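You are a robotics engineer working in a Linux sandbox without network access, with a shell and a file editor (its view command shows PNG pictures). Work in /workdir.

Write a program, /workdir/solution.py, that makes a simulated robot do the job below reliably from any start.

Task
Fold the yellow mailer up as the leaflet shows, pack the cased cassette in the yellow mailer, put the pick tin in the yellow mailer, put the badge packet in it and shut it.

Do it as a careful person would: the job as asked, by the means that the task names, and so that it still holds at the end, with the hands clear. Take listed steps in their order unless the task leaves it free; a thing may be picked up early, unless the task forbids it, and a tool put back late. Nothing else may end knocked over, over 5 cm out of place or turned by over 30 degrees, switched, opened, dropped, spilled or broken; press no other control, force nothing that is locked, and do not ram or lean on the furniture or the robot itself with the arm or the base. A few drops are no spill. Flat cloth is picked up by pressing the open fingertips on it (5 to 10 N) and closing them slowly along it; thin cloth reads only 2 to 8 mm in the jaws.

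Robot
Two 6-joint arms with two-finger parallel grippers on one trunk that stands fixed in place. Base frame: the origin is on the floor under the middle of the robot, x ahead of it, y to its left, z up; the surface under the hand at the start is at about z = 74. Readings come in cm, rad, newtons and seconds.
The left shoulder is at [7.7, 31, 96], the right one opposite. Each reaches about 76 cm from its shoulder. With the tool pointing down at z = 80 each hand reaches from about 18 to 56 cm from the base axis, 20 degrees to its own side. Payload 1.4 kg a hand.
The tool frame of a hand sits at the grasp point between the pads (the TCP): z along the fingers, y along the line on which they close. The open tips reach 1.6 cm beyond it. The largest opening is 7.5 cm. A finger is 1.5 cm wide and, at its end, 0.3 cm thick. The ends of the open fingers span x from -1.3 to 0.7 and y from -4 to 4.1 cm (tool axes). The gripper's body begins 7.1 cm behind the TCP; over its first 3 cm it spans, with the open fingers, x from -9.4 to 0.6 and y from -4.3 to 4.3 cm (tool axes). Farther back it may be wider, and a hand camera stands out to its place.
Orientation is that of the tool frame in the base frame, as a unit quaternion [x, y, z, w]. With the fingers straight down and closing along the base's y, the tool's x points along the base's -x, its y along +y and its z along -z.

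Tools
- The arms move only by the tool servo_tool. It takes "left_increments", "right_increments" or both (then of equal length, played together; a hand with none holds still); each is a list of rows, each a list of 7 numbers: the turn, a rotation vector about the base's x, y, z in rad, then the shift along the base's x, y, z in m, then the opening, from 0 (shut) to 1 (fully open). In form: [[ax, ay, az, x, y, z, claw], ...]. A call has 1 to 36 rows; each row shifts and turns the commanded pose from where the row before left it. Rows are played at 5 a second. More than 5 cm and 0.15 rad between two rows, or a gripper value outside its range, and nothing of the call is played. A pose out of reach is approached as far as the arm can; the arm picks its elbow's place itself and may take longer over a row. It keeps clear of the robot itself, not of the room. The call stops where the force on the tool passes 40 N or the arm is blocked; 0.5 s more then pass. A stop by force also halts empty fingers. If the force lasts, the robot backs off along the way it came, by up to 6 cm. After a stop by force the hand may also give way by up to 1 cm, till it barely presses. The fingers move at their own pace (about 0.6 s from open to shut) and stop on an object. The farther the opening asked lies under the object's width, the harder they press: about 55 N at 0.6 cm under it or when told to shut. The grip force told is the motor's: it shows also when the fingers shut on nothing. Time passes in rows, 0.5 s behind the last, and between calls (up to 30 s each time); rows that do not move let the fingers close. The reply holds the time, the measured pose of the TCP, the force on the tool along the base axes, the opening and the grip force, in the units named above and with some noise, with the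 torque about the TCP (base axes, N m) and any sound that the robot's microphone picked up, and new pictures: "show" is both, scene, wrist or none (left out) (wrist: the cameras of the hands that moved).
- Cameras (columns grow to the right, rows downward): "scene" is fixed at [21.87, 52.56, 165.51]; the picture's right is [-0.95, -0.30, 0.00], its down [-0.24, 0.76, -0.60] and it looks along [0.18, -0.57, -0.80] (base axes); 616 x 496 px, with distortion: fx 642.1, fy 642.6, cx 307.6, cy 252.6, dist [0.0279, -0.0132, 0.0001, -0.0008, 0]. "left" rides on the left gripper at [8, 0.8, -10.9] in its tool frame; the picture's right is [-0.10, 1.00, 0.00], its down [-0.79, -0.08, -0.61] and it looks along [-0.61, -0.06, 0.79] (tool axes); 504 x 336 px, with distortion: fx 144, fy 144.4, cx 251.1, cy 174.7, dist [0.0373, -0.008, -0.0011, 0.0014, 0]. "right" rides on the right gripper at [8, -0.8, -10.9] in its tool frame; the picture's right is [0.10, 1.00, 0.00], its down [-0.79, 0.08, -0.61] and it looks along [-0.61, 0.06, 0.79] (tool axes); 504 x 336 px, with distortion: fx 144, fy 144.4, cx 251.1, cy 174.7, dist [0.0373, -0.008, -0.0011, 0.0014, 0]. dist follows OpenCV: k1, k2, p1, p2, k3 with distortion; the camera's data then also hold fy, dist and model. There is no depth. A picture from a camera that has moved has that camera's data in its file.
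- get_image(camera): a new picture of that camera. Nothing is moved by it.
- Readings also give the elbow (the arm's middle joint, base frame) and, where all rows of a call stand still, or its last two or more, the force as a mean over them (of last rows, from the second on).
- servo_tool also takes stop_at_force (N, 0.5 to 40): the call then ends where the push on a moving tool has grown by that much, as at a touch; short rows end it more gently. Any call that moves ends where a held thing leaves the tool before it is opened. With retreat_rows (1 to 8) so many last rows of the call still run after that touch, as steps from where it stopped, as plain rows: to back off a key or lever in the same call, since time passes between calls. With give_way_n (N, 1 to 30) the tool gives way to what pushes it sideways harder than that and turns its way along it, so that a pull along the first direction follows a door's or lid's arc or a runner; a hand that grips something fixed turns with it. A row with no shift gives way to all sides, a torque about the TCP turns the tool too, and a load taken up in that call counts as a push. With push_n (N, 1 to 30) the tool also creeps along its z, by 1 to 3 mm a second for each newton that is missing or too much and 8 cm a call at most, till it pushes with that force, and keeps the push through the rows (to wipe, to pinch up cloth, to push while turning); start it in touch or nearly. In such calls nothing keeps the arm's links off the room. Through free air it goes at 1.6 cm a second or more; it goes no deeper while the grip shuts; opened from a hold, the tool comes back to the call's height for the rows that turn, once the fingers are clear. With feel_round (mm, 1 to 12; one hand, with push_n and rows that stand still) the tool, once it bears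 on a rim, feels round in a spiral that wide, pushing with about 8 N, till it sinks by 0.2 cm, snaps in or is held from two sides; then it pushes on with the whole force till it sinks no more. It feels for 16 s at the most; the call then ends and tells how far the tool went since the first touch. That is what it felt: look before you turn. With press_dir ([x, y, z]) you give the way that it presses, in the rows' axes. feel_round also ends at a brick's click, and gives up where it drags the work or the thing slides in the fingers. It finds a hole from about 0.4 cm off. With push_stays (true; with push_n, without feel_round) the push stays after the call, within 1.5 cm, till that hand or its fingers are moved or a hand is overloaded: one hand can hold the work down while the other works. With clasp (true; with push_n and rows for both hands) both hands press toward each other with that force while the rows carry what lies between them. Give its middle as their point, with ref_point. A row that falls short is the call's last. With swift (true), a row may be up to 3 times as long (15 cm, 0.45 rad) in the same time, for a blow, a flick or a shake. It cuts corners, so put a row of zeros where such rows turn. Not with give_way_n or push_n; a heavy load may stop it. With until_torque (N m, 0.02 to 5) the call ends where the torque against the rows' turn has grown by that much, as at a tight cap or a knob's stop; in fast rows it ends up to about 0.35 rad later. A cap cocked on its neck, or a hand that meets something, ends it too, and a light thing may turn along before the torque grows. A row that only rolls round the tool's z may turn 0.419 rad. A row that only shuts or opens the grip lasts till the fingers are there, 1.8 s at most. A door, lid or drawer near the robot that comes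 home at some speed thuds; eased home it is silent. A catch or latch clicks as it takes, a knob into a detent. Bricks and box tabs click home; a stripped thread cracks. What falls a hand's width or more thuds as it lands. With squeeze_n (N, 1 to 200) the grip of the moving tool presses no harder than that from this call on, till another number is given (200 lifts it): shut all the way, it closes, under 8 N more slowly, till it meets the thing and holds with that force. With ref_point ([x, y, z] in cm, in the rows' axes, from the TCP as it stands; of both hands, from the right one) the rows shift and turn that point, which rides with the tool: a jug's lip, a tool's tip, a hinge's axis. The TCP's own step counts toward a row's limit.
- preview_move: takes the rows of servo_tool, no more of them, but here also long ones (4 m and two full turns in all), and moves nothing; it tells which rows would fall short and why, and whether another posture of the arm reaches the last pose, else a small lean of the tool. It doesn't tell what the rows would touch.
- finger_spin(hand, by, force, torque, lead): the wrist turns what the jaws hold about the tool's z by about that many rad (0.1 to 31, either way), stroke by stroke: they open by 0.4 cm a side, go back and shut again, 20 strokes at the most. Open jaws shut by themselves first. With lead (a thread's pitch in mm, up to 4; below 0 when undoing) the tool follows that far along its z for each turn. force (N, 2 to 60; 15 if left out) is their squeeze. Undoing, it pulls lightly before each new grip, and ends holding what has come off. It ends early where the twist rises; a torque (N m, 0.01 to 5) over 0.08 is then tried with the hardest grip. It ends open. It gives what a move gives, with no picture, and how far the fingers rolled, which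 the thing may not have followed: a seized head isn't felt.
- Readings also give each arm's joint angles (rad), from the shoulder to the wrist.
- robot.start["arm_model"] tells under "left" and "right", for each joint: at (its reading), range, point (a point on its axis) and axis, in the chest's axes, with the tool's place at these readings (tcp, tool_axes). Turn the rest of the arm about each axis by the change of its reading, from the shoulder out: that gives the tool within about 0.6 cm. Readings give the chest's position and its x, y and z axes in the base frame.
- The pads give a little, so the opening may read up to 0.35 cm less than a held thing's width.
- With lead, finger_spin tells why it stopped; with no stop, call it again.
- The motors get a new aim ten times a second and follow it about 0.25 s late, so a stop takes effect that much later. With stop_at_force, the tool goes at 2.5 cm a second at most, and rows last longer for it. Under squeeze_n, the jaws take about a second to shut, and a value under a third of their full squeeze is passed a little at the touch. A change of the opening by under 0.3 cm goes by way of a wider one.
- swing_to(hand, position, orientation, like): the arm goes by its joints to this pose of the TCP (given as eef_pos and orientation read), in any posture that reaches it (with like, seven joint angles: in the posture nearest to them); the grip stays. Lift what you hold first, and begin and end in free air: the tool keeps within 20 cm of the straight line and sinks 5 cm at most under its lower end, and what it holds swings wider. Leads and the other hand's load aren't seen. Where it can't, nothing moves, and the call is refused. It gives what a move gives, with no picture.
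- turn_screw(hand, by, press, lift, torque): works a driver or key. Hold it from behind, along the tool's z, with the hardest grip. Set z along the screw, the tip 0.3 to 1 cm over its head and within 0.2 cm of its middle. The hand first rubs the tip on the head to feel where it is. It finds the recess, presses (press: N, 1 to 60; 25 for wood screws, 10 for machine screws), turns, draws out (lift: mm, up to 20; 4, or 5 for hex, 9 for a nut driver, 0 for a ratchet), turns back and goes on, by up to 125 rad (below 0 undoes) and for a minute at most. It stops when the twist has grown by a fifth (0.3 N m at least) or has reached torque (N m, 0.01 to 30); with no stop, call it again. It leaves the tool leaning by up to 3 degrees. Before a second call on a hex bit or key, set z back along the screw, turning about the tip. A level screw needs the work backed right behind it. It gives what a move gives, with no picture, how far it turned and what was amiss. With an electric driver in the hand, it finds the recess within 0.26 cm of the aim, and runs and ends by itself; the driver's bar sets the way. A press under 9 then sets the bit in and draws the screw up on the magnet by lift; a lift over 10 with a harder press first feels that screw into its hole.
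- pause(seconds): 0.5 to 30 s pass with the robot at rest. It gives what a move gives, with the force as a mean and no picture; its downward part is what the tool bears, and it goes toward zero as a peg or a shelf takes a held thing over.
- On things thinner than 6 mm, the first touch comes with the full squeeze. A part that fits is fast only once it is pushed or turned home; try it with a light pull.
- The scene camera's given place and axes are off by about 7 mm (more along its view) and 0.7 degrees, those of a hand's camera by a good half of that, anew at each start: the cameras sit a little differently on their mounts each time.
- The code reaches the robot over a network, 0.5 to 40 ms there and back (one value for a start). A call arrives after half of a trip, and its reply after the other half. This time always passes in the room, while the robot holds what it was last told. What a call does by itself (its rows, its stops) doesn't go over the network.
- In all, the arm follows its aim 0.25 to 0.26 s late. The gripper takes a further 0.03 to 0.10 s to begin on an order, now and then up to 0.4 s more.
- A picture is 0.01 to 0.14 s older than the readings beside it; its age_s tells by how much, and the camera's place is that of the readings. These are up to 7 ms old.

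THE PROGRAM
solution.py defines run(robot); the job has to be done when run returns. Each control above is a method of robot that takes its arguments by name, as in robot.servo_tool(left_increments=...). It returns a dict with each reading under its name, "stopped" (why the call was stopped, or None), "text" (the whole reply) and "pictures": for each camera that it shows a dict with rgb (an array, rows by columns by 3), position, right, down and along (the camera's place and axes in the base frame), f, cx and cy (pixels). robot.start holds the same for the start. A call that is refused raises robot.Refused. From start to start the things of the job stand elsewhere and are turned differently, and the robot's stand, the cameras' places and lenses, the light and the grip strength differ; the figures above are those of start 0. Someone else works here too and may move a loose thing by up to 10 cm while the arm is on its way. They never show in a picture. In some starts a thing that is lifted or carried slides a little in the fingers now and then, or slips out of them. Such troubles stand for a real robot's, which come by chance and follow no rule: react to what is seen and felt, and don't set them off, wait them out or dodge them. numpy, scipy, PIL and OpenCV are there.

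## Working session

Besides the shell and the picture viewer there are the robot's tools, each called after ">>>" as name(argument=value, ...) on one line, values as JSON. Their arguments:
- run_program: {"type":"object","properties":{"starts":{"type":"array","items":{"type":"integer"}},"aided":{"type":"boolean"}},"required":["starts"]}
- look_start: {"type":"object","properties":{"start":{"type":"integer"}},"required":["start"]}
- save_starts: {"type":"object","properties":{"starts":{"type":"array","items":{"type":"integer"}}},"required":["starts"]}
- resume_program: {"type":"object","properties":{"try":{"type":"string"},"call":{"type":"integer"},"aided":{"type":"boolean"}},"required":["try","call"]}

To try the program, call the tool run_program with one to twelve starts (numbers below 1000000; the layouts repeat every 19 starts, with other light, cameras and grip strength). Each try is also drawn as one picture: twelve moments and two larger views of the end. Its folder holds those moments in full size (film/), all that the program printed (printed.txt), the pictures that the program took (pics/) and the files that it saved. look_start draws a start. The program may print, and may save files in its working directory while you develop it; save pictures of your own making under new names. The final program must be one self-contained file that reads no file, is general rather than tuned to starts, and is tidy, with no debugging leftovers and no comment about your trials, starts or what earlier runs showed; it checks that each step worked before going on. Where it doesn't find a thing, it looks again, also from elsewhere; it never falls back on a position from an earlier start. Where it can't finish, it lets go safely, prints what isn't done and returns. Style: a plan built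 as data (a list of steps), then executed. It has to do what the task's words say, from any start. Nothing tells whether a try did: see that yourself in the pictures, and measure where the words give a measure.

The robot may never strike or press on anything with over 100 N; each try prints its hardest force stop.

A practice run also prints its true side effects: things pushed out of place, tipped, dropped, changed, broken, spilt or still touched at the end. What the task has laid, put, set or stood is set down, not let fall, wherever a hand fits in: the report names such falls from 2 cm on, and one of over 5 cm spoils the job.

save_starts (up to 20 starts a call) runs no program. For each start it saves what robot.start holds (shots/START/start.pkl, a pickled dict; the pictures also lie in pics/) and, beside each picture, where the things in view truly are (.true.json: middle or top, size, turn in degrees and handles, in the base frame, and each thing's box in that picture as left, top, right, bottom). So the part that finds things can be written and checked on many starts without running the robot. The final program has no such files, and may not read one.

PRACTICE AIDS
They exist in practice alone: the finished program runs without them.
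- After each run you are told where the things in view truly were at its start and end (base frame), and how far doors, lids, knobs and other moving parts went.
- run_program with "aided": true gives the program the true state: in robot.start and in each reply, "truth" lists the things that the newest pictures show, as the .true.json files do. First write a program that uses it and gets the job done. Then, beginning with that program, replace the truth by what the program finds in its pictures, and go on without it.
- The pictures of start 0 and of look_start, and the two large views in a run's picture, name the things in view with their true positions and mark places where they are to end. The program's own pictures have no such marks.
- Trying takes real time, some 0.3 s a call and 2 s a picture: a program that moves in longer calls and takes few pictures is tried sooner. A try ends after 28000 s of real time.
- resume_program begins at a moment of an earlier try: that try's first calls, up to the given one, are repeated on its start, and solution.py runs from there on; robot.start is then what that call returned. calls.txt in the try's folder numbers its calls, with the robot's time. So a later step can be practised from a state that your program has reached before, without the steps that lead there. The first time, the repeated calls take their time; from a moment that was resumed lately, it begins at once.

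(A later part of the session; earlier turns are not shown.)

```bash
cd /workdir && cat dev/f_job.py dev/i_plan.py dev/c_model.py
```

```text
# ---------------------------------------------------------------- the job at hand

WORLD = np.eye(4)

# Opposite corners of the folded tray, of its upright lid with the wings, and of the tuck flap.
OPEN_BOX = [((-9.6, -6.6, 0), (9.6, 6.8, 7.8)), ((-14.7, 6.3, 8), (14.7, 7.8, 18.6)), ((-8, 7, 18), (8, 8.8, 26))]


def put(point, rotation, aside=0.0, depth=1.6):
    """The pose of a tool so turned whose fingertip, this far aside of its middle, is at the point."""
    return frame(np.asarray(point) - rotation @ [0.05, aside, depth], rotation)


def leaning(x, y, z, lean=0):
    """In the mailer's frame: fingertips at a point, with the hand's back and its lean toward the lid."""
    return put((x, y, z), attitude(90, lean, 90))


def raised(pose, height):
    return frame((0, 0, height)) @ pose


def backed(pose, distance):
    return pose @ frame((0, 0, -distance))


def squared(x, y):
    """The mailer's pose at a place on the table, with its lid away from the robot."""
    return frame((x, y, TABLE), turn(Z, -90))


class Job:
    """The robot and what it knows. Paths are lists of (tool pose, opening), by default in the mailer's frame."""

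    def __init__(self, robot):
        self.robot = robot
        self.hands = Hands(robot)
        self.mailer = Mailer(self.hands)
        self.items = {item.name: item for item in things_to_pack()}
        self.room = None
        self.middle = -4.0
        self.packing = False
        self.unsure = {}

    @property
    def folds(self):
        return self.mailer.folds

    @property
    def box(self):
        """The pose of the box while it stands open to be packed."""
        return self.mailer.pose if self.packing else None

    def views(self, *cameras):
        return [self.mailer.view(camera, self.robot.get_image(camera=camera)["pictures"][camera])
                for camera in cameras or ("scene", *SIDES)]

    def expect(self, name, angle, low, high):
        """Notes that a fold is about to change, so that the next look measures it."""
        self.folds[name], self.unsure[name] = angle, (low, high)

    def look(self, doubt=1.0):
        views = self.views()
        if not self.mailer.track(views, doubt, self.unsure):
            raise Trouble("the mailer does not look as expected")
        self.unsure = {}
        return views

    def move(self, paths, base=None, **options):
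        base = self.mailer.pose if base is None else base
        paths = {side: [(base @ pose, opening) for pose, opening in path] for side, path in paths.items()}
        self.hands.move(paths, **options)

    def go(self, side, *path, **options):
        self.move({side: path}, **options)

    def aim(self, side):
        return invert(self.mailer.pose) @ self.hands.aim[side]

    def grip(self, side, opening, **options):
        self.go(side, (self.aim(side), opening), **options)

    def rise(self, side, height=12):
        """Takes a hand straight up to at least this height over the table."""
        now = self.aim(side)
        if now[2, 3] < height - 1:
            self.go(side, (raised(now, height - now[2, 3]), self.hands.opening[side]))

    def pinch(self, side, low, high, **options):
        """Shuts the fingers and makes sure that they hold something of about this thickness."""
        self.grip(side, 0, rest=2, **options)
        self.check_hold(side, low, high)

    def check_hold(self, side, low, high):
        if not low < self.hands.width(side) < high:
            raise Trouble(f"the {side} fingers read {self.hands.width(side):.1f} cm")

    def reaches(self, side, *poses):
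        return self.hands.reaches(side, *[self.mailer.pose @ pose for pose in poses])

    def is_clear(self, side, poses, box):
        """Whether a hand, with a thing in it, gets to these poses in the world and keeps off the open box, if any."""
        def clearance(pose):
            balls = np.r_[arm_balls(self.hands.arm[side], pose, JAWS), [[*pose[:3, 3], 4]]]
            points = carry(invert(box), balls[:, :3])
            return min((np.linalg.norm(points - np.clip(points, *corners), axis=1) - balls[:, 3]).min()
                       for corners in OPEN_BOX)

        return self.hands.reaches(side, *poses) and (box is None or all(clearance(pose) > 0.7 for pose in poses))

    def way_round(self, side, start, goal, box):
        """Poses in the world that lead to a goal, as far out from the box as they need to be; None if there are none."""
        if box is None:
            return [goal]
        outward = SIDES[side] * box[:3, 0]
        for distance in (-99, 23, 28, 33):
            way = [frame(outward * max(0, distance - outward @ (pose - box)[:3, 3])) @ pose for pose in (start, goal)]
            legs = [(a, b, np.linalg.norm(gap(a, b) * (1, 1, 1, 9, 9, 9))) for a, b in zip([start, *way], [*way, goal])]
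            poses = [blend(a, b, 1 - along / length) for a, b, length in legs for along in np.arange(0, length - 0.1, 4)]
            if self.is_clear(side, poses, box):
                return [*way, goal]
        return None

    def travel(self, side, goal, opening, **options):
        """Takes a hand to a pose in the world, round the box if that is in the way."""
        way = self.way_round(side, self.hands.aim[side], goal, self.box) or [goal]
        self.go(side, *[(pose, opening) for pose in way], base=WORLD, **options)

    def easiest(self, side, choices, poses_for):
        """The first choice whose poses are all in reach."""
        for choice in choices:
            if self.reaches(side, *poses_for(choice)):
                return choice
        raise Trouble(f"the work is out of the {side} hand's reach")

    def towards(self, place, share=1.0):
        """The motion, in the mailer's frame, that takes the mailer this share of the way to a place."""
        return invert(self.mailer.pose) @ blend(self.mailer.pose, place, share)

    def hold_down(self, side, x, y, lean=0, opening=3, depth=2.4):
        """Presses the fingertips on card that lies on the table, leaning the hand as far as its reach needs."""
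        def hand(z, lean, aside):
            return put((x, y, z), attitude(90, lean, 90 + SIDES[side] * aside))

        choices = product([*range(lean, 50, 5), *range(lean - 5, -1, -5)], (0, 35))
        choice = self.easiest(side, choices, lambda choice: [hand(z, *choice) for z in (12, -depth)])
        self.go(side, (hand(12, *choice), opening), (hand(1.5, *choice), opening))
        self.go(side, (hand(CARD - depth, *choice), opening), step=0.7)

    def miss(self, side, pose):
        """The shift, in the mailer's frame, from where the tool is to a pose."""
        return pose[:3, 3] - carry(invert(self.mailer.pose), self.hands.pose(side)[:3, 3])

    def drag(self, paths, extra=6, limit=7.0):
        """Slides pressed fingertips along paths, leading each hand by as much as friction holds it back."""
        leads = dict.fromkeys(paths, np.zeros(3))
        last = len(next(iter(paths.values()))) - 1
        for index in [*range(last), *[last] * extra]:
            self.move({side: [(frame(leads[side]) @ path[index], self.hands.opening[side])] for side, path in paths.items()},
                      step=1.0)
            misses = {side: self.miss(side, path[index]) * (1, 1, 0) for side, path in paths.items()}
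            for side, path in paths.items():
                lead = np.clip(leads[side] + 0.7 * misses[side], -limit, limit)
                ahead = raised(path[min(index + 1, last)], 1)
                leads[side] = next((lead * share for share in (1, 0.75, 0.5) if self.reaches(side, frame(lead * share) @ ahead)), 0 * lead)
            if index == last and np.abs(list(misses.values())).max() < 0.5:
                break
        self.move({side: [(path[-1], self.hands.opening[side])] for side, path in paths.items()})

    def stand_by(self, *sides):
        """Takes hands up and out to the sides, from where their cameras see the work."""
        paths = {}
        for side in sides or SIDES:
            now, opening = self.hands.aim[side], self.hands.opening[side]
            home = put((34, self.middle - SIDES[side] * 21, TABLE + 17), attitude(0, 20, 0))
            rise = max(0, TABLE + 13 - now[2, 3])
            ways = [frame(now[:3, 3] + rise * Z, blend(now, home, share)[:3, :3]) for share in (0, 0.25, 0.5, 1)]
            up = next((way for way in ways if self.hands.reaches(side, way)), home)
            way = self.way_round(side, up, home, self.box) or [home]
            paths[side] = [(up, opening), *[(pose, 4) for pose in way]]
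        self.move(paths, WORLD, squeeze_n=200)


# ---------------------------------------------------------------- the plan

# A step's "springs" name the folds that move if it has to let go midway: likely angle, least and most.
Step = namedtuple("Step", "title act check arguments springs tries", defaults=(None, (), {}, 4))

BACK = {"back wall": (25, 0, 70)}
LID = {"lid": (15, -10, 100), "tuck": (45, 20, 100), "left lid wing": (55, -5, 95), "right lid wing": (55, -5, 95)}


def sprung_wall(side):
    return {f"{side} outer wall": (48, 0, 92), f"{side} wall top": (45, 0, 92), f"{side} inner wall": (35, 0, 100)}


PLAN = [
    Step("find the mailer and the things to pack", survey),
    Step("bring far things within reach", gather, all_in_reach),
    Step("choose where to fold", choose_middle),
    Step("make room for folding", make_room, has_room, ("ears",), tries=6),
    Step("square the blank up", square_up, is_square, tries=6),
    Step("fold the left back ear", fold_back_ear, back_ear_stands, ("left",), {"left back ear": (45, 0, 120)}),
    Step("fold the right back ear", fold_back_ear, back_ear_stands, ("right",), {"right back ear": (45, 0, 120)}),
    Step("make room for rolling the walls", make_room, has_room, ("walls",)),
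    Step("crease the back wall", crease_back_wall, back_wall_stays, (18, 38.5), BACK),
    Step("crease the front wall", crease_front_wall, front_wall_is_creased, (), {"front wall": (15, 0, 50)}),
    Step("bend the back wall further", crease_back_wall, back_wall_stays, (33, None), BACK),
    Step("raise the back wall halfway", crease_back_wall, back_wall_stays, (44, 41), BACK),
    Step("stand the front wall up", stand_front_wall, front_wall_stands, (), {"front wall": (60, 0, 120)}),
    Step("fold the right front ear in", fold_front_ear, front_ear_stands, ("right",), {"right front ear": (45, -20, 130)}),
    Step("fold the left front ear in", fold_front_ear, front_ear_stands, ("left",), {"left front ear": (45, -20, 130)}),
    Step("roll the left wall in", roll_wall, wall_is_rolled, ("left",), {"back wall": (45, 20, 95), **sprung_wall("left")}),
    Step("roll the right wall in", roll_wall, wall_is_rolled, ("right",), sprung_wall("right")),
    Step("set the box in the middle", place_box, box_is_placed),
    Step("pack the cased cassette", pack, is_packed, ("cased cassette",), tries=6),
    Step("pack the pick tin", pack, is_packed, ("pick tin",), tries=6),
    Step("pack the badge packet", pack, is_packed, ("badge packet",), tries=6),
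    Step("crease the tuck flap", crease_tuck, tuck_is_creased, (), {"lid": (0, -10, 20), "tuck": (25, 0, 70)}),
    Step("fold the lid's wings in", enter_wings, wings_are_in, (), LID),
    Step("shut the lid", shut_lid, lid_is_shut, (), {"lid": (45, 10, 100), "tuck": (50, 20, 100)}),
]


def let_go(job):
    """Opens both hands a little, backs them off the work and takes them up."""
    hands = job.hands
    for side in SIDES:
        opening = min(JAWS, max(3, hands.width(side) + 1))
        now = hands.aim[side] = hands.pose(side)
        job.go(side, (now, opening), base=WORLD, rest=2)
        if now[2, 3] < TABLE + 12 and hands.reaches(side, backed(now, 4)):
            job.go(side, (backed(now, 4), opening), base=WORLD, step=1.5)
    job.stand_by()
    for side in SIDES:
        hands.reset(side)


def recover(job, step):
    """After trouble: lets go and sees how things now stand; tells whether that worked."""
    try:
        let_go(job)
        if job.room:
            for name, limits in step.springs.items():
                if name not in job.mailer.locked:
                    job.expect(name, *limits)
            job.look(3)
        return True
    except (Trouble, job.robot.Refused) as trouble:
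        print(f"Trouble while letting go: {trouble}.")
        return False


def carry_out(job, step):
    """Tries a step till its check passes; tells whether it did."""
    for _ in range(step.tries):
        try:
            step.act(job, *step.arguments)
            seen = True
        except (Trouble, job.robot.Refused) as trouble:
            print(f"Trouble ({step.title}): {trouble}.")
            seen = recover(job, step) and step.check is not None
        if seen and (step.check is None or step.check(job, *step.arguments)):
            return True
        print(f"Not yet done: {step.title}.")
    return False


def run(robot):
    job = Job(robot)
    for index, step in enumerate(PLAN):
        if not carry_out(job, step):
            print("Not done: " + "; ".join(rest.title for rest in PLAN[index:]) + ".")
            return
    print("The mailer is folded, packed and shut.")

# ---------------------------------------------------------------- the mailer
# Its frame has the origin under the middle of the base, x to the right and y toward the lid.
# The base's own fold angle tells how far the weight of the lid has rocked the mailer back.

CARD = 0.3


def mirrored(half):
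    return half + [(-x, y) for x, y in half[::-1]]


def cut_pattern():
    """Each panel's parent, the way it sticks out, its crease's distance that way, and its flat outline."""
    panels = {
        "base": (None, -Y, -5.9, mirrored([(9.32, -5.9), (9.32, 5.9)])),
        "front wall": ("base", -Y, 5.9, mirrored([(0.2, -12.1), (0.8, -12.4), (1.1, -13.15), (9, -13.15), (9, -5.9)])),
        "back wall": ("base", Y, 5.9, mirrored([(9, 5.9), (9, 13.2)])),
        "lid": ("back wall", Y, 13.2, mirrored([(8.3, 13.2), (8.3, 24.75)])),
        "tuck": ("lid", Y, 24.75, mirrored([(7.85, 24.75), (7.8, 29.5), (7.5, 30.5), (6.8, 31.2), (5.8, 31.55)])),
    }
    ear = [(9, 6.2), (14, 6.2), (14.35, 6.6), (14.35, 11.4), (11.9, 12.8), (9, 13)]
    inner = [(17.32, -5.6), (24.25, -5.35), (24.25, -4.1), (24.55, -4.1), (24.55, -2.1), (24.25, -2.1)]
    wing = [(8.18, 13.45), (9.5, 13.7), (10.7, 14.3), (12, 15.3), (13.3, 16.7), (14.6, 18.3), (14.6, 21.75),
            (8.18, 24.1)]
    for side, sign in SIDES.items():
        for name, parent, crease, outline in [
            ("front ear", "front wall", 9, [(x, -y) for x, y in ear[::-1]]),
            ("back ear", "back wall", 9, ear),
            ("outer wall", "base", 9.32, [(9.32, -6), (16.63, -6), (16.63, 6), (9.32, 6)]),
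            ("wall top", f"{side} outer wall", 16.63, [(16.63, -5.65), (17.32, -5.65), (17.32, 5.65), (16.63, 5.65)]),
            ("inner wall", f"{side} wall top", 17.32, inner + [(x, -y) for x, y in inner[::-1]]),
            ("lid wing", "lid", 8.18, wing),
        ]:
            panels[f"{side} {name}"] = (parent, sign * X, crease, [(sign * x, y) for x, y in outline[::sign]])
    return panels


PANELS = cut_pattern()


def placement(name, folds):
    """Takes a panel from its place in the flat blank to its place under these fold angles."""
    if name is None:
        return np.eye(4)
    parent, outward, crease, _ = PANELS[name]
    return placement(parent, folds) @ about(outward * crease + Z * CARD / 2, np.cross(outward, Z), folds.get(name, 0))


def spot(name, folds, x, y, z=0.0):
    """Where a point of a panel gets to; z is 0 on its outer face."""
    return carry(placement(name, folds), [x, y, z])
```

```bash
cd /workdir && cat dev/g_items.py
```

```text
# ---------------------------------------------------------------- steps: looking round and making room

def survey(job):
    """Looks at the blank from several sides, which also calibrates the arms, then finds the rest."""
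    mailer = job.mailer
    views = job.views()
    mailer.search(views, 25, 180)
    middle = np.clip(mailer.pose[1, 3], -12, 2)
    for x, aside, height, yaw, lean, toward in [(38, 12, 15, 0, 10, 0), (42, 17, 14, 0, 55, 90), (32, 15, 15, 70, 10, 0),
                                                (45, 12, 16, 0, 50, 0), (38, 29, 22, 0, 20, 0)]:
        job.move({side: [(put((x, middle - sign * aside, TABLE + height), attitude(sign * yaw, lean, sign * toward)), JAWS)]
                  for side, sign in SIDES.items()}, WORLD, rest=2)
        views += job.views()
    mailer.search(views[::2], 12, 40)
    mailer.errors = mailer.fit(views, np.geomspace(6, 0.5, 14), (3, 3, 0.1, 1, 1, 10))[0]
    if not mailer.track(views, 1, {}) or min(np.divide(*mailer.support(views[camera::3])) for camera in range(3)) < 0.6:
        raise Trouble("the cameras do not agree on the flat mailer")
    for item in job.items.values():
        if item.search(views[:3] + views[-6:]) < 0.62:
            find(job, item)
    job.room = Room(views, mailer, job.items.values())


def find(job, item):
    """Looks for an item from more and more places."""
    sign = SIDES[item.side]
    for x, aside in [(None, None), (36, 26), (46, 19), (30, 14), (44, 34), (30, 34)]:
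        if x:
            job.travel(item.side, put((x, job.middle - sign * aside, TABLE + 22), attitude(0, 25, 0)), JAWS, rest=2)
        if item.search(job.views("scene", item.side)) > 0.62:
            return
    raise Trouble(f"the {item.name} is not to be seen")


def is_too_far(job, item):
    """Whether a flat item lies beyond all grasps that are steep enough to be sure."""
    grasps = [grasp for grasp in all_grasps() if not grasp.short and grasp.lean <= 30]
    return item.size[2] < 3 and not any(job.hands.reaches(item.side, item.pose @ holding(item, grasp, True))
                                        for grasp in grasps)


def draw_near(job, item):
    """Puts the fingertips behind or on a flat item and slides it toward the arm."""
    def hand(ahead, z, lean=45):
        x, y, _ = item.pose[:3, 3] - job.hands.arm[side].points[0]
        azimuth = np.degrees(np.arctan2(y, x))
        point = level(item.pose)[:3, 3] + ahead * heading(azimuth) + z * Z
        return put(point, attitude(azimuth, lean, azimuth))

    side = item.side
    job.travel(side, hand(-10, 15, 35), 2.5, rest=2)
    find(job, item)
    ahead = next((ahead for ahead in range(5, -3, -1) if job.hands.reaches(side, hand(ahead, 0.7), hand(ahead, 5))), None)
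    if ahead is None:
        raise Trouble(f"the {item.name} is out of reach")
    job.go(side, (hand(ahead, 5), 2.5), base=WORLD)
    job.go(side, (hand(ahead, 0.7), 2.5), (hand(ahead - 9, 0.5, 38), 2.5), base=WORLD, step=1)
    job.go(side, (hand(ahead - 9, 6, 35), 2.5), (hand(-16, 15, 25), 2.5), base=WORLD, rest=2)
    find(job, item)


def gather(job):
    for item in job.items.values():
        if is_too_far(job, item):
            draw_near(job, item)
            job.stand_by(item.side)


def all_in_reach(job):
    return not any(is_too_far(job, item) for item in job.items.values())


def flat_place(job, y):
    """Where the blank is to lie for folding: on the table's edge at most, and short of what stands behind."""
    return squared(min(max(35, job.room.near + 6), job.room.far(y) - 32), y)


# Where the leaning hands pass low over the table, as (half width, from y, to y) in the blank's frame.
SWEPT_LOW = [(27, -3, 19)]
SWEPT_TALL = {"ears": [(35.5, 8.5, 29), (29.5, -1.5, 9), (26.5, -16, 0)], "walls": [(36.5, -16, 9), (22, 0, 33)]}


def barred(job, item, middle, stages):
    """A test for the points that the blank or a hand will sweep over in these stages of the work at this y."""
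    flat = flat_place(job, middle)
    places = [blend(job.mailer.pose, flat, share) for share in np.linspace(0, 1, 6)] + [squared(41, middle)]
    places = [invert(place) for place in places]
    swept = [area for stage in stages for area in SWEPT_TALL[stage]] if item.size[2] > 3 else SWEPT_LOW

    def test(points):
        x, y, _ = carry(invert(flat), points).T
        return (any(np.any((abs(x) < half) & (low < y) & (y < high)) for half, low, high in swept)
                or any(job.mailer.covers(carry(place, points)).any() for place in places))
    return test


def in_the_way(job, middle, stage, margin):
    """The items that have to be moved before a stage, the outermost first."""
    items = [item for item in job.items.values() if (stage == "ears" or item.size[2] > 3)
             and (barred(job, item, middle, [stage])(item.footprint(item.pose, margin, margin))
                  or item.size[2] < 3 and not can_pack(job, item, item.pose, margin))]
    return sorted(items, key=lambda item: -abs(item.pose[1, 3] - middle))


def way_out(job, item, middle, stage):
    """A way to take an item to where it can stay for the rest of the folding, or at least for this stage."""
    lasting = stage == "ears" and item.size[2] > 3 and way_aside(job, item, barred(job, item, middle, SWEPT_TALL))
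    return lasting or way_aside(job, item, barred(job, item, middle, [stage]))


def choose_middle(job):
    """Picks the y for the folding that needs few things moved, with a place for each of them."""
    def trouble(middle):
        moves = len(in_the_way(job, middle, "ears", 1) + in_the_way(job, middle, "walls", 1))
        return 10 * moves + abs(middle - job.mailer.pose[1, 3]) / 2 + (middle + 4) ** 2 / 4

    def homeless(middle):
        poses, count = {item: item.pose for item in job.items.values()}, 0
        for item in in_the_way(job, middle, "ears", 0.5):
            way = way_out(job, item, middle, "ears")
            count += way is None
            item.pose = way[1] if way else item.pose
        for item, pose in poses.items():
            item.pose = pose
        return count

    counts = {}
    for middle in sorted(range(-12, 5, 2), key=trouble):
        counts[middle] = homeless(middle)
        if not counts[middle]:
            break
    job.middle = min(counts, key=counts.get)


def make_room(job, stage):
    for item in in_the_way(job, job.middle, stage, 0.5):
        if way_out(job, item, job.middle, stage):
            move_aside(job, item, lambda: way_out(job, item, job.middle, stage))


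def has_room(job, stage):
    return not any(way_out(job, item, job.middle, stage) for item in in_the_way(job, job.middle, stage, -0.5))


def square_up(job):
    """Slides the blank to its place under the fingertips of both hands. It slips, so they go farther than it has to."""
    job.look(2)
    if is_square(job):
        return
    place = flat_place(job, job.middle)
    ends = np.array([[-12, 0, 0], [12, 0, 0]])
    shares = np.linspace(0, min(1.6, 12 / abs(carry(job.towards(place), ends) - ends).max()), 8)

    def path_for(x, y, lean):
        rotation = job.towards(place)[:3, :3] @ attitude(90, lean, 90 + np.sign(x) * 30)
        return [put(carry(job.towards(place, share), (x, y, 0)), rotation) for share in shares]

    spots = {}
    for side, sign in SIDES.items():
        choices = [(sign * x, y, lean) for lean in (0, 15, 30) for x, y in ((12, 0), (10, 6), (16, 0), (10, -5), (9, 12))]
        spots[side] = job.easiest(side, choices, lambda spot: [raised(pose, z) for pose in path_for(*spot) for z in (0, 12)])
    job.move({side: [(raised(path_for(*spots[side])[0], 12), 0)] for side in SIDES})
    job.look(2)
    job.move({side: [(raised(path_for(*spots[side])[0], 2), 0)] for side in SIDES})
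    job.move({side: [(raised(path_for(*spots[side])[0], -1.2), 0)] for side in SIDES}, step=1.0)
    job.drag({side: [raised(pose, -1.2) for pose in path_for(*spots[side])[1:]] for side in SIDES})
    job.mailer.pose = job.mailer.pose @ job.towards(place, shares[-1] / 1.6)
    job.stand_by()
    job.look(3)


def is_square(job):
    offset = gap(job.mailer.pose, flat_place(job, job.middle))
    return np.hypot(*offset[:2]) < 2.5 and abs(np.degrees(offset[5])) < 6


# ---------------------------------------------------------------- steps: picking and packing

Grasp = namedtuple("Grasp", "skew short lean flip")

PACKING_PLACE = squared(40, -3)


def packing_grasps(item, skews=(0, 12, -12)):
    return [Grasp(*values) for values in product(skews, [0], (20, 26) if item.size[0] < 8 else (0, 10, 20), (0, 180))]


def all_grasps():
    return [Grasp(*values) for values in product((0, 12, -12, 24, -24), (0, 1.5), (0, 15, 30, -20, -30, 40), (0, 180))]


def holding(item, grasp, skewed=False):
    """The tool's pose in an item's frame. A skewed grasp turns the item square as the fingers shut."""
    height = max(item.size[2] - 2.5, 0.3 + 0.65 * np.sin(np.radians(abs(grasp.lean))))
    tool = put((-grasp.short, 0, height - item.size[2] / 2), attitude(*np.array([grasp.skew * skewed, grasp.lean, grasp.skew * skewed])))
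    return frame(rotation=turn(Z, grasp.flip)) @ tool


def hovering(job, item, tool, box):
    """Where the hand can take its last look, or None; a standing item shows its colour only from the side."""
    aside = tool[:3, 1] * np.sign(tool[1, 1])
    poses = [frame(7 * Z + distance * aside) @ tool for distance in ((12, -12, 8) if item.size[2] > 3 else [0])]
    return next((pose for pose in poses if pose[1, 3] > -50 and job.is_clear(item.side, [pose], box)), None)


def can_take(job, item, pose, grasp, box):
    tool = pose @ holding(item, grasp, True)
    tips = carry(tool, list(product((-2, 0.7), (-4.3, 4.3), [1])))
    others = [other for other in job.items.values() if other is not item and not other.packed]
    return (not any(other.covers(tips, 0).any() for other in others)
            and job.is_clear(item.side, [tool, raised(tool, 9)], box) and hovering(job, item, tool, box) is not None)


def packing_poses(job, item, grasp):
    """In the mailer's frame: the tool beside the box, over it and down in it.
    A standing cassette goes along the back wall; the lying things go on the floor, or on a lying cassette."""
    cassette, height = job.items["cased cassette"], CARD + item.size[2] / 2
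    if item.size[2] > 3:
        place = frame((item.slot, 3.4, height), turn(X, 6) @ turn(Z, 180))
    elif item is cassette:
        place = frame((item.slot, 0, height), turn(Z, 180))
    else:
        place = frame((item.slot, -1.1, height + cassette.size[2] * (cassette.size[2] < 3)), turn(Z, 90))
    tool = place @ holding(item, grasp._replace(flip=0))
    above = frame((0, -2.4 * (item.size[2] > 3), 10)) @ tool
    return frame((SIDES[item.side] * 19 - item.slot, -1, 1)) @ above, above, tool


def way_in(job, item, pose, box, **limits):
    """A grasp for packing an item that lies at this pose, and the way from there to the box; None if there is none."""
    for grasp in packing_grasps(item, **limits):
        if can_take(job, item, pose, grasp, box):
            start = raised(pose @ holding(item, grasp, True), 5)
            way = job.way_round(item.side, start, box @ packing_poses(job, item, grasp)[0], box)
            if way:
                return grasp, [start, *way]
    return None


def can_pack(job, item, pose, margin, **limits):
    """Whether an item could be packed from a pose, even if the box came to stand a little nearer to it than planned."""
    box = frame(unit((pose - PACKING_PLACE)[:3, 3] * (1, 1, 0)) * (1.5 + margin)) @ PACKING_PLACE
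    return way_in(job, item, pose, box if job.box is None else job.box, **limits) is not None


def sidle_up(item, tool):
    """A way round an item that barely fits the jaws: one finger comes down beside it and pushes, the other follows."""
    def tipped(angle, push):
        aside = JAWS / 2 - item.size[1] / 2 + push
        return about(carry(tool, (0, JAWS / 2 - aside, 1.6)), along, angle) @ tool @ frame((0, -aside, 0))

    along = unit(np.cross(Z, tool[:3, 1]))
    return [raised(tipped(17, -1.4), 3), tipped(17, -1.4), tipped(17, 0.8), tipped(0, 1.3)]


def pick_up(job, item, plan):
    """Lifts an item, looking again just before. The plan gives a grasp and a place for it, which are returned."""
    side, opening = item.side, min(JAWS, item.size[1] + 3.3)
    for _ in range(4):
        way = plan()
        if way is None:
            raise Trouble(f"there is no way to move the {item.name}")
        before, grasp = item.pose, way[0]
        tool = before @ holding(item, grasp, True)
        job.travel(side, hovering(job, item, tool, job.box), opening, rest=2)
        match, item.pose = item.fit(job.views(side), before)
        change = gap(before, item.pose)
        if match < 0.5:
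            find(job, item)
        elif np.linalg.norm(change[:3]) < 2 and abs(change[5]) < 0.2:
            tool = item.pose @ holding(item, grasp, True)
            tight = opening - item.size[1] < 1.5
            poses = sidle_up(item, tool) if tight else [raised(tool, 4.5), tool]
            job.go(side, (raised(tool, 6), opening), base=WORLD)
            job.go(side, *[(pose, opening) for pose in poses], base=WORLD, step=0.8 if tight else 1.5)
            job.pinch(side, item.size[1] - 0.5, item.size[1] + 0.4, squeeze_n=25)
            job.go(side, (raised(poses[-1], 4), 0), base=WORLD, step=1.5)
            return way
    raise Trouble(f"the {item.name} keeps moving")


def lower(job, item, tool, above):
    """Takes the held item down till the tool is at this pose; returns how far it stays above that."""
    job.go(item.side, (above, 0), base=WORLD, step=3)
    job.check_hold(item.side, item.size[1] - 0.5, item.size[1] + 0.4)
    for pose in (raised(tool, 4), raised(tool, 2), tool):
        job.go(item.side, (pose, 0), base=WORLD, step=1.5, rest=1)
        height = job.hands.pose(item.side)[2, 3]
        if height > pose[2, 3] + 1.6:
            break
    return height - tool[2, 3]


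def release(job, item, above):
    opening = min(JAWS, job.hands.width(item.side) + 1.0)
    job.grip(item.side, opening, rest=2)
    job.go(item.side, (above, opening), base=WORLD, step=1.5, squeeze_n=200)


def set_down(job, item, tool):
    lower(job, item, tool, raised(tool, 4))
    release(job, item, raised(tool, 4))


def free_places(job, item, is_barred):
    """Places on the item's side of the table from which it can be packed, the nearest first."""
    others = [other for other in job.items.values() if other is not item and not other.packed]
    spots = product(np.arange(22, 62, 1.5), np.arange(6, 54, 1.5) * -SIDES[item.side])
    for x, y in sorted(spots, key=lambda xy: np.linalg.norm(xy - item.pose[:2, 3])):
        centre = np.array([[x, y, TABLE]])
        if not job.room.is_free(centre).all() or is_barred(centre):
            continue
        for yaw in range(-80, 100, 20):
            place = frame((x, y, item.pose[2, 3]), turn(Z, yaw))
            fingers = item.footprint(place, 0.5, 2)
            if (job.room.is_free(fingers).all() and item.footprint(place, 0, 0)[:, 1].min() > job.room.right
                    and not any(other.covers(fingers, 0.5).any() for other in others)
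                    and not is_barred(item.footprint(place, 1.2, 1.2)) and can_pack(job, item, place, 1.2, skews=[0])):
                yield place
                yield place @ frame(rotation=turn(Z, 180))


def way_aside(job, item, is_barred):
    """A grasp, and a free place not barred to which it can take the item; None if there is none."""
    places = list(islice(free_places(job, item, is_barred), 100))
    for grasp in all_grasps():
        if places and can_take(job, item, item.pose, grasp, job.box):
            start = raised(item.pose @ holding(item, grasp, True), 4)
            for place in places:
                tool = place @ holding(item, grasp)
                between = [blend(start, raised(tool, 4), share) for share in (1, 0.75, 0.5, 0.25)]
                if job.is_clear(item.side, [tool, *between], job.box):
                    return grasp, place
    return None


def move_aside(job, item, plan):
    grasp, item.pose = pick_up(job, item, plan)
    set_down(job, item, item.pose @ holding(item, grasp))
    job.stand_by(item.side)
    find(job, item)


def peek(job, item):
    """Looks into the box from above and notes whether the item is there."""
    job.go(item.side, (leaning(0, -2, 12, 15), 4), rest=2)
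    views = job.look(1.5)
    reach = 2.2 if item.size[2] < 3 else 20
    item.packed = max(item.area_in_box(view, job.mailer.pose, reach) for view in views) > 4
    job.go(item.side, (leaning(SIDES[item.side] * 16, -4, 14, 20), 4))
    job.stand_by(item.side)


def pack(job, name):
    """Puts an item in the box. If it does not go down there, it is taken back to where it lay."""
    def near_box(points):
        return (abs(carry(invert(job.box), points)[:, 0]) < 19).any()

    item = job.items[name]
    if item.lifted:
        peek(job, item)
        if item.packed:
            return
    find(job, item)
    if is_too_far(job, item):
        draw_near(job, item)
    if way_in(job, item, item.pose, job.box) is None:
        move_aside(job, item, lambda: way_aside(job, item, near_box))
    grasp, way = pick_up(job, item, lambda: way_in(job, item, item.pose, job.box))
    item.lifted = True
    job.go(item.side, *[(pose, 0) for pose in way], base=WORLD, step=3)
    job.check_hold(item.side, item.size[1] - 0.5, item.size[1] + 0.4)
    job.look(1.5)
    _, above, tool = (job.box @ pose for pose in packing_poses(job, item, grasp))
    if lower(job, item, tool, above) > 2.5:
        job.go(item.side, *[(pose, 0) for pose in [above, *way[::-1]]], base=WORLD, step=3)
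        set_down(job, item, raised(way[0], -5))
        raise Trouble(f"the {name} does not go down into the box")
    release(job, item, above)
    peek(job, item)


def is_packed(job, name):
    return job.items[name].packed
```

```bash
cd /workdir && cat dev/x_dev.py; cat lg.sh w.sh st.py ed.py; ls runs | tail -30
```

```text
import pickle, base64, sys, time, traceback
np.set_printoptions(precision=1, suppress=True, linewidth=200)
LOG = open('log.txt', 'w')
def log(*a):
    print(*a, file=LOG); LOG.flush()
def short(n):
    return ''.join(w[0] for w in n.split()) if ' ' in n else n
def plain(v):
    if isinstance(v, np.ndarray): return ('nd', v.tolist())
    if isinstance(v, dict): return {k: plain(x) for k, x in v.items()}
    if isinstance(v, np.generic): return v.item()
    if isinstance(v, (list, tuple)): return type(v)(plain(x) for x in v)
    return v
def unplain(v):
    if isinstance(v, tuple) and len(v) == 2 and v[0] == 'nd': return np.array(v[1])
    if isinstance(v, dict): return {k: unplain(x) for k, x in v.items()}
    if isinstance(v, (list, tuple)): return type(v)(unplain(x) for x in v)
    return v
class Spy:
    def __init__(s, robot):
        s.real, s.start, s.Refused, s.calls, s.pics, s.job = robot, robot.start, robot.Refused, 0, 0, None
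        s.truth, s.shown, s.t, s.lastpics, s.looks = {}, {}, 0, {}, []
        s.take(robot.start)
    def take(s, r):
        for t in r.get('truth') or []: s.truth[t['name']] = t
        s.t = r.get('time_s', s.t)
    def angles(s):
        return {k[14:].replace(' flap', ''): t['now'] for k, t in s.truth.items() if 'now' in t and k.startswith('yellow')}
    def pose(s):
        m = s.truth.get('yellow mailer')
        return m and np.array([*m['centre'], m['yaw'], m['tilt']])
    def where(s):
        names = [f for f in traceback.extract_stack()[:-2] if f.name not in ('play', 'move', 'go', 'grip', 'pinch', 'both', 'carry_out', 'run', 'dev_run', '<module>', '<listcomp>', 'moved', 'servo_tool', 'pause') and f.filename == log.__code__.co_filename]
        return '>'.join(f'{f.name[:12]}:{f.lineno}' for f in names[-2:])
    def moved(s, r, sides):
        s.calls += 1; s.take(r); out = f'{s.calls} t{s.t:.0f} {s.where()}'
        job = s.job
        for h in sides:
            job.hands.reading = r
            tip = carry(invert(job.mailer.pose) @ job.hands.pose(h), [0, 0, 1.6])
            lag = invert(job.mailer.pose)[:3, :3] @ gap(job.hands.read_pose(h), job.hands.command[h])[:3]
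            out += f" {h[0].upper()}{tip} lag{lag} F{(invert(job.mailer.pose)[:3,:3]@r[h+'_force']).round().astype(int)} w{r[h+'_gripper_width']:.2f}" + (f" g{r[h+'_grasp_force']:.0f}" if r[h+'_gripper_width']>0.5 and r[h+'_grasp_force']>1 else '')
        out = ' '.join(out.split()).replace('[ ', '[')
        A = s.angles()
        ch = {k: v for k, v in A.items() if abs(v - s.shown.get(k, 0)) > 3}; s.shown.update(ch)
        if ch: out += ' | ' + ' '.join(f'{short(k)}={v:.0f}' for k, v in ch.items())
        p = s.pose()
        if p is not None and (abs(p - s.shown.get('M', 0)) > [0.4, 0.4, 0.4, 2, 3]).any(): s.shown['M'] = p; out += f' M{p}'
        for n in ('cased cassette', 'pick tin', 'badge packet'):
            t = s.truth.get(n)
            if t:
                p = np.array([*t['centre'], t['yaw'], t['tilt']])
                if (abs(p - s.shown.get(n, 0)) > [0.6, 0.6, 0.6, 5, 5]).any(): s.shown[n] = p; out += f' {n.split()[1]}{p}'
        for line in r['text'].splitlines():
            if 'heard' in line or 'reach' in line: out += ' !' + line.strip().replace('approached as far as the arm can: ','')[:90]
        if r['stopped']: out += ' STOP ' + str(r['stopped'])[:66]
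        log(out)
        return r
    def servo_tool(s, **k):
        return s.moved(s.real.servo_tool(**k), [h for h in SIDES if h + '_increments' in k])
    def swing_to(s, **k):
        return s.moved(s.real.swing_to(**k), [k['hand']])
    def pause(s, **k):
        return s.moved(s.real.pause(**k), [])
    def get_image(s, camera):
        r = s.real.get_image(camera=camera); s.calls += 1; s.pics += 1; s.take(r)
        s.lastpics[camera] = s.pics
        return r
def snapshot(job):
    spy = job.robot
    part = lambda o, *skip: {k: v for k, v in vars(o).items() if k not in skip}
    room = job.room and {**part(job.room), 'free': np.packbits(job.room.free).tobytes()}
    return plain(dict(call=spy.calls, truth=spy.truth, start={k: spy.start[k] for k in ('arm_model', 'chest position')},
                hands=part(job.hands, 'robot', 'arm', 'reading'), mailer=part(job.mailer, 'hands', 'outline'),
                items={n: part(i) for n, i in job.items.items()}, room=room, job=part(job, 'robot', 'hands', 'mailer', 'items', 'room')))
def restore(job, st):
    vars(job.hands).update(st['hands']); vars(job.mailer).update(st['mailer']); vars(job).update(st['job'])
    job.mailer.locked.add('base')
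    for n, i in job.items.items(): vars(i).update(st['items'][n])
    if st['room']:
        job.room = Room.__new__(Room); vars(job.room).update(st['room'])
        job.room.free = np.unpackbits(np.frombuffer(st['room']['free'], np.uint8)).reshape(Room.SHAPE) > 0
    for h in SIDES: job.hands.arm[h].error = job.mailer.errors[job.mailer.columns(h)]
_track = Mailer.track
def track(self, views, doubt, ranges):
    spy = self.hands.robot
    rec = dict(pics=dict(spy.lastpics), doubt=doubt, ranges=dict(ranges), call=spy.calls, truth=dict(spy.truth),
               reading={k: v for k, v in self.hands.reading.items() if k.startswith(('left', 'right'))},
               mailer={k: v for k, v in vars(self).items() if k not in ('hands', 'outline')})
    rec = plain(rec); rec['mailer']['locked'] = set(self.locked); t0 = time.process_time()
    ok = _track(self, views, doubt, ranges)
    spy.looks.append(rec); pickle.dump(spy.looks, open('looks.pkl', 'wb'), 2)
    f, c = self.support(views); A = spy.angles(); p = spy.pose()
    est = np.array([*self.pose[:3, 3], bearing(self.pose)])
    out = f'   LOOK{len(spy.looks)-1} pics..{spy.pics} {"ok" if ok else "FAILED"} {f/max(c,1):.2f}/{c} {time.process_time()-t0:.1f}s M{est}'
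    if p is not None: out += f' err{np.r_[est[:2]-p[:2], wrap(est[3]-p[3])]}'
    out += ' ' + ' '.join(f'{short(k)}={v:.0f}' + (f'({A[k]:.0f})' if k in A else '') for k, v in self.folds.items() if k in ranges or abs(v - A.get(k, v)) > 6)
    log(out)
    return ok
Mailer.track = track
_search, _fit = Item.search, Item.fit
DEPTH = [0]
def item_note(self, kind, match, pose):
    spy = SPY[0]; t = spy.truth.get(self.name)
    est = np.array([*pose[:3, 3], bearing(pose)]) if pose is not None else None
    log(f'   {kind} {self.name} pics..{spy.pics} {match:.2f} {est} size{self.size}' + (f" err{np.r_[est[:3]-t['centre'], wrap(est[3]-t['yaw'],180)]}" if t and pose is not None else ''))
def isearch(self, *a, **k):
    DEPTH[0] += 1; m = _search(self, *a, **k); DEPTH[0] -= 1; item_note(self, 'SEARCH', m, self.pose); return m
def ifit(self, *a, **k):
    r = _fit(self, *a, **k)
    if not DEPTH[0]: item_note(self, 'FIT', *r)
    return r
Item.search, Item.fit = isearch, ifit
SPY = []
_print = print
def print(*a, **k):
    _print(*a, **k)
    if 'file' not in k: log('#', *a)
def run(robot):
    st = STATE and unplain(pickle.loads(base64.b64decode(STATE)))
    spy = Spy(robot); SPY.append(spy)
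    if st:
        spy.start.update(st['start']); spy.calls = st['call']; spy.truth = {**st['truth'], **spy.truth}
        spy.shown = spy.angles()
    job = spy.job = Job(spy); states = {}
    if st: restore(job, st)
    for index, step in enumerate(PLAN):
        if st and index < st['index']: continue
        states[index] = {**snapshot(job), 'index': index}; pickle.dump(states, open('states.pkl', 'wb'), 2)
        if index >= STOP: print('stopped before', index, 't', spy.t); return
        log(f'== {index} {step.title} call {spy.calls} t {spy.t:.0f}')
        try: ok = carry_out(job, step)
        except Exception:
            print(traceback.format_exc()[-900:]); return
        if not ok: print('FAILED at', index, step.title, 't', spy.t); return
    print('ALL DONE t', spy.t)
#!/bin/bash
# lg.sh RUN START FROM [TO]: the log of steps FROM..TO
awk -v a=$3 -v b=${4:-$3} '/^== /{on=($2>=a && $2<=b)} on' /workdir/runs/$1*_start$2/log.txt | sed -E 's/ w0\.0[0-9]//g; s/lag/d/g; s/\. / /g; s/\.\]/]/g; s/ +/ /g; s/\[ /[/g; s/ \]/]/g; s/-0([] ])/0\1/g; s/^([0-9]+) t[0-9]+ [a-z_]+:/\1 /; s/>[a-z_]+:/>/'
#!/bin/bash
# w.sh RUN START FROM TO N: log without item noise
./lg.sh $1 $2 $3 $4 | sed -E 's/ (cassette|tin|packet)\[[^]]*\]//g; s/ STOP stopped in row/ STOP/; s/\(the readings are.*//' | cut -c1-${6:-250} | head -${5:-60}
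# load the state of a run before a step: from st import *; job=load('076',68,5)
import sys,pickle,glob,json,time
for f in sorted(glob.glob('/workdir/dev/[a-i]_*.py')): exec(open(f).read())
np.set_printoptions(precision=1,suppress=True,linewidth=200)
src=open('/workdir/dev/x_dev.py').read(); exec(src[src.index('def short'):src.index('class Spy')]); exec(src[src.index('def restore'):src.index('_track =')])
def load(run,start,k):
    d=glob.glob(f'/workdir/runs/{run}*_start{start}')[0]; st=unplain(pickle.load(open(d+'/states.pkl','rb'))[k])
    s0=pickle.load(open('/workdir/shots/0/start.pkl','rb'))
    class R:
        start={**s0,**st['start']}
    job=Job(R); restore(job,st); job.truth=st['truth']; return job
def sub(f,*pairs):
    f='/workdir/dev/'+f; s=open(f).read()
    for a,b in pairs:
        assert s.count(a)==1,(f,a,s.count(a))
        s=s.replace(a,b)
    open(f,'w').write(s)
def between(f,a,b,new):
    f='/workdir/dev/'+f; s=open(f).read(); i=s.index(a); j=s.index(b,i) if b else len(s)
    open(f,'w').write(s[:i]+new+s[j:])
072_start21
072_start29
073_start29
074_start26
074_start32
074_start39
074_start41
075_start42
075_start44
075_start47
075_start49
075_start50
075_start52
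076_start61
076_start66
076_start68
076_start69
076_start71
076_start73
077_start76
077_start77
077_start78
077_start80
077_start84
077_start87
077_start90
077_start92
078_start0
079_start0
080_start0
```

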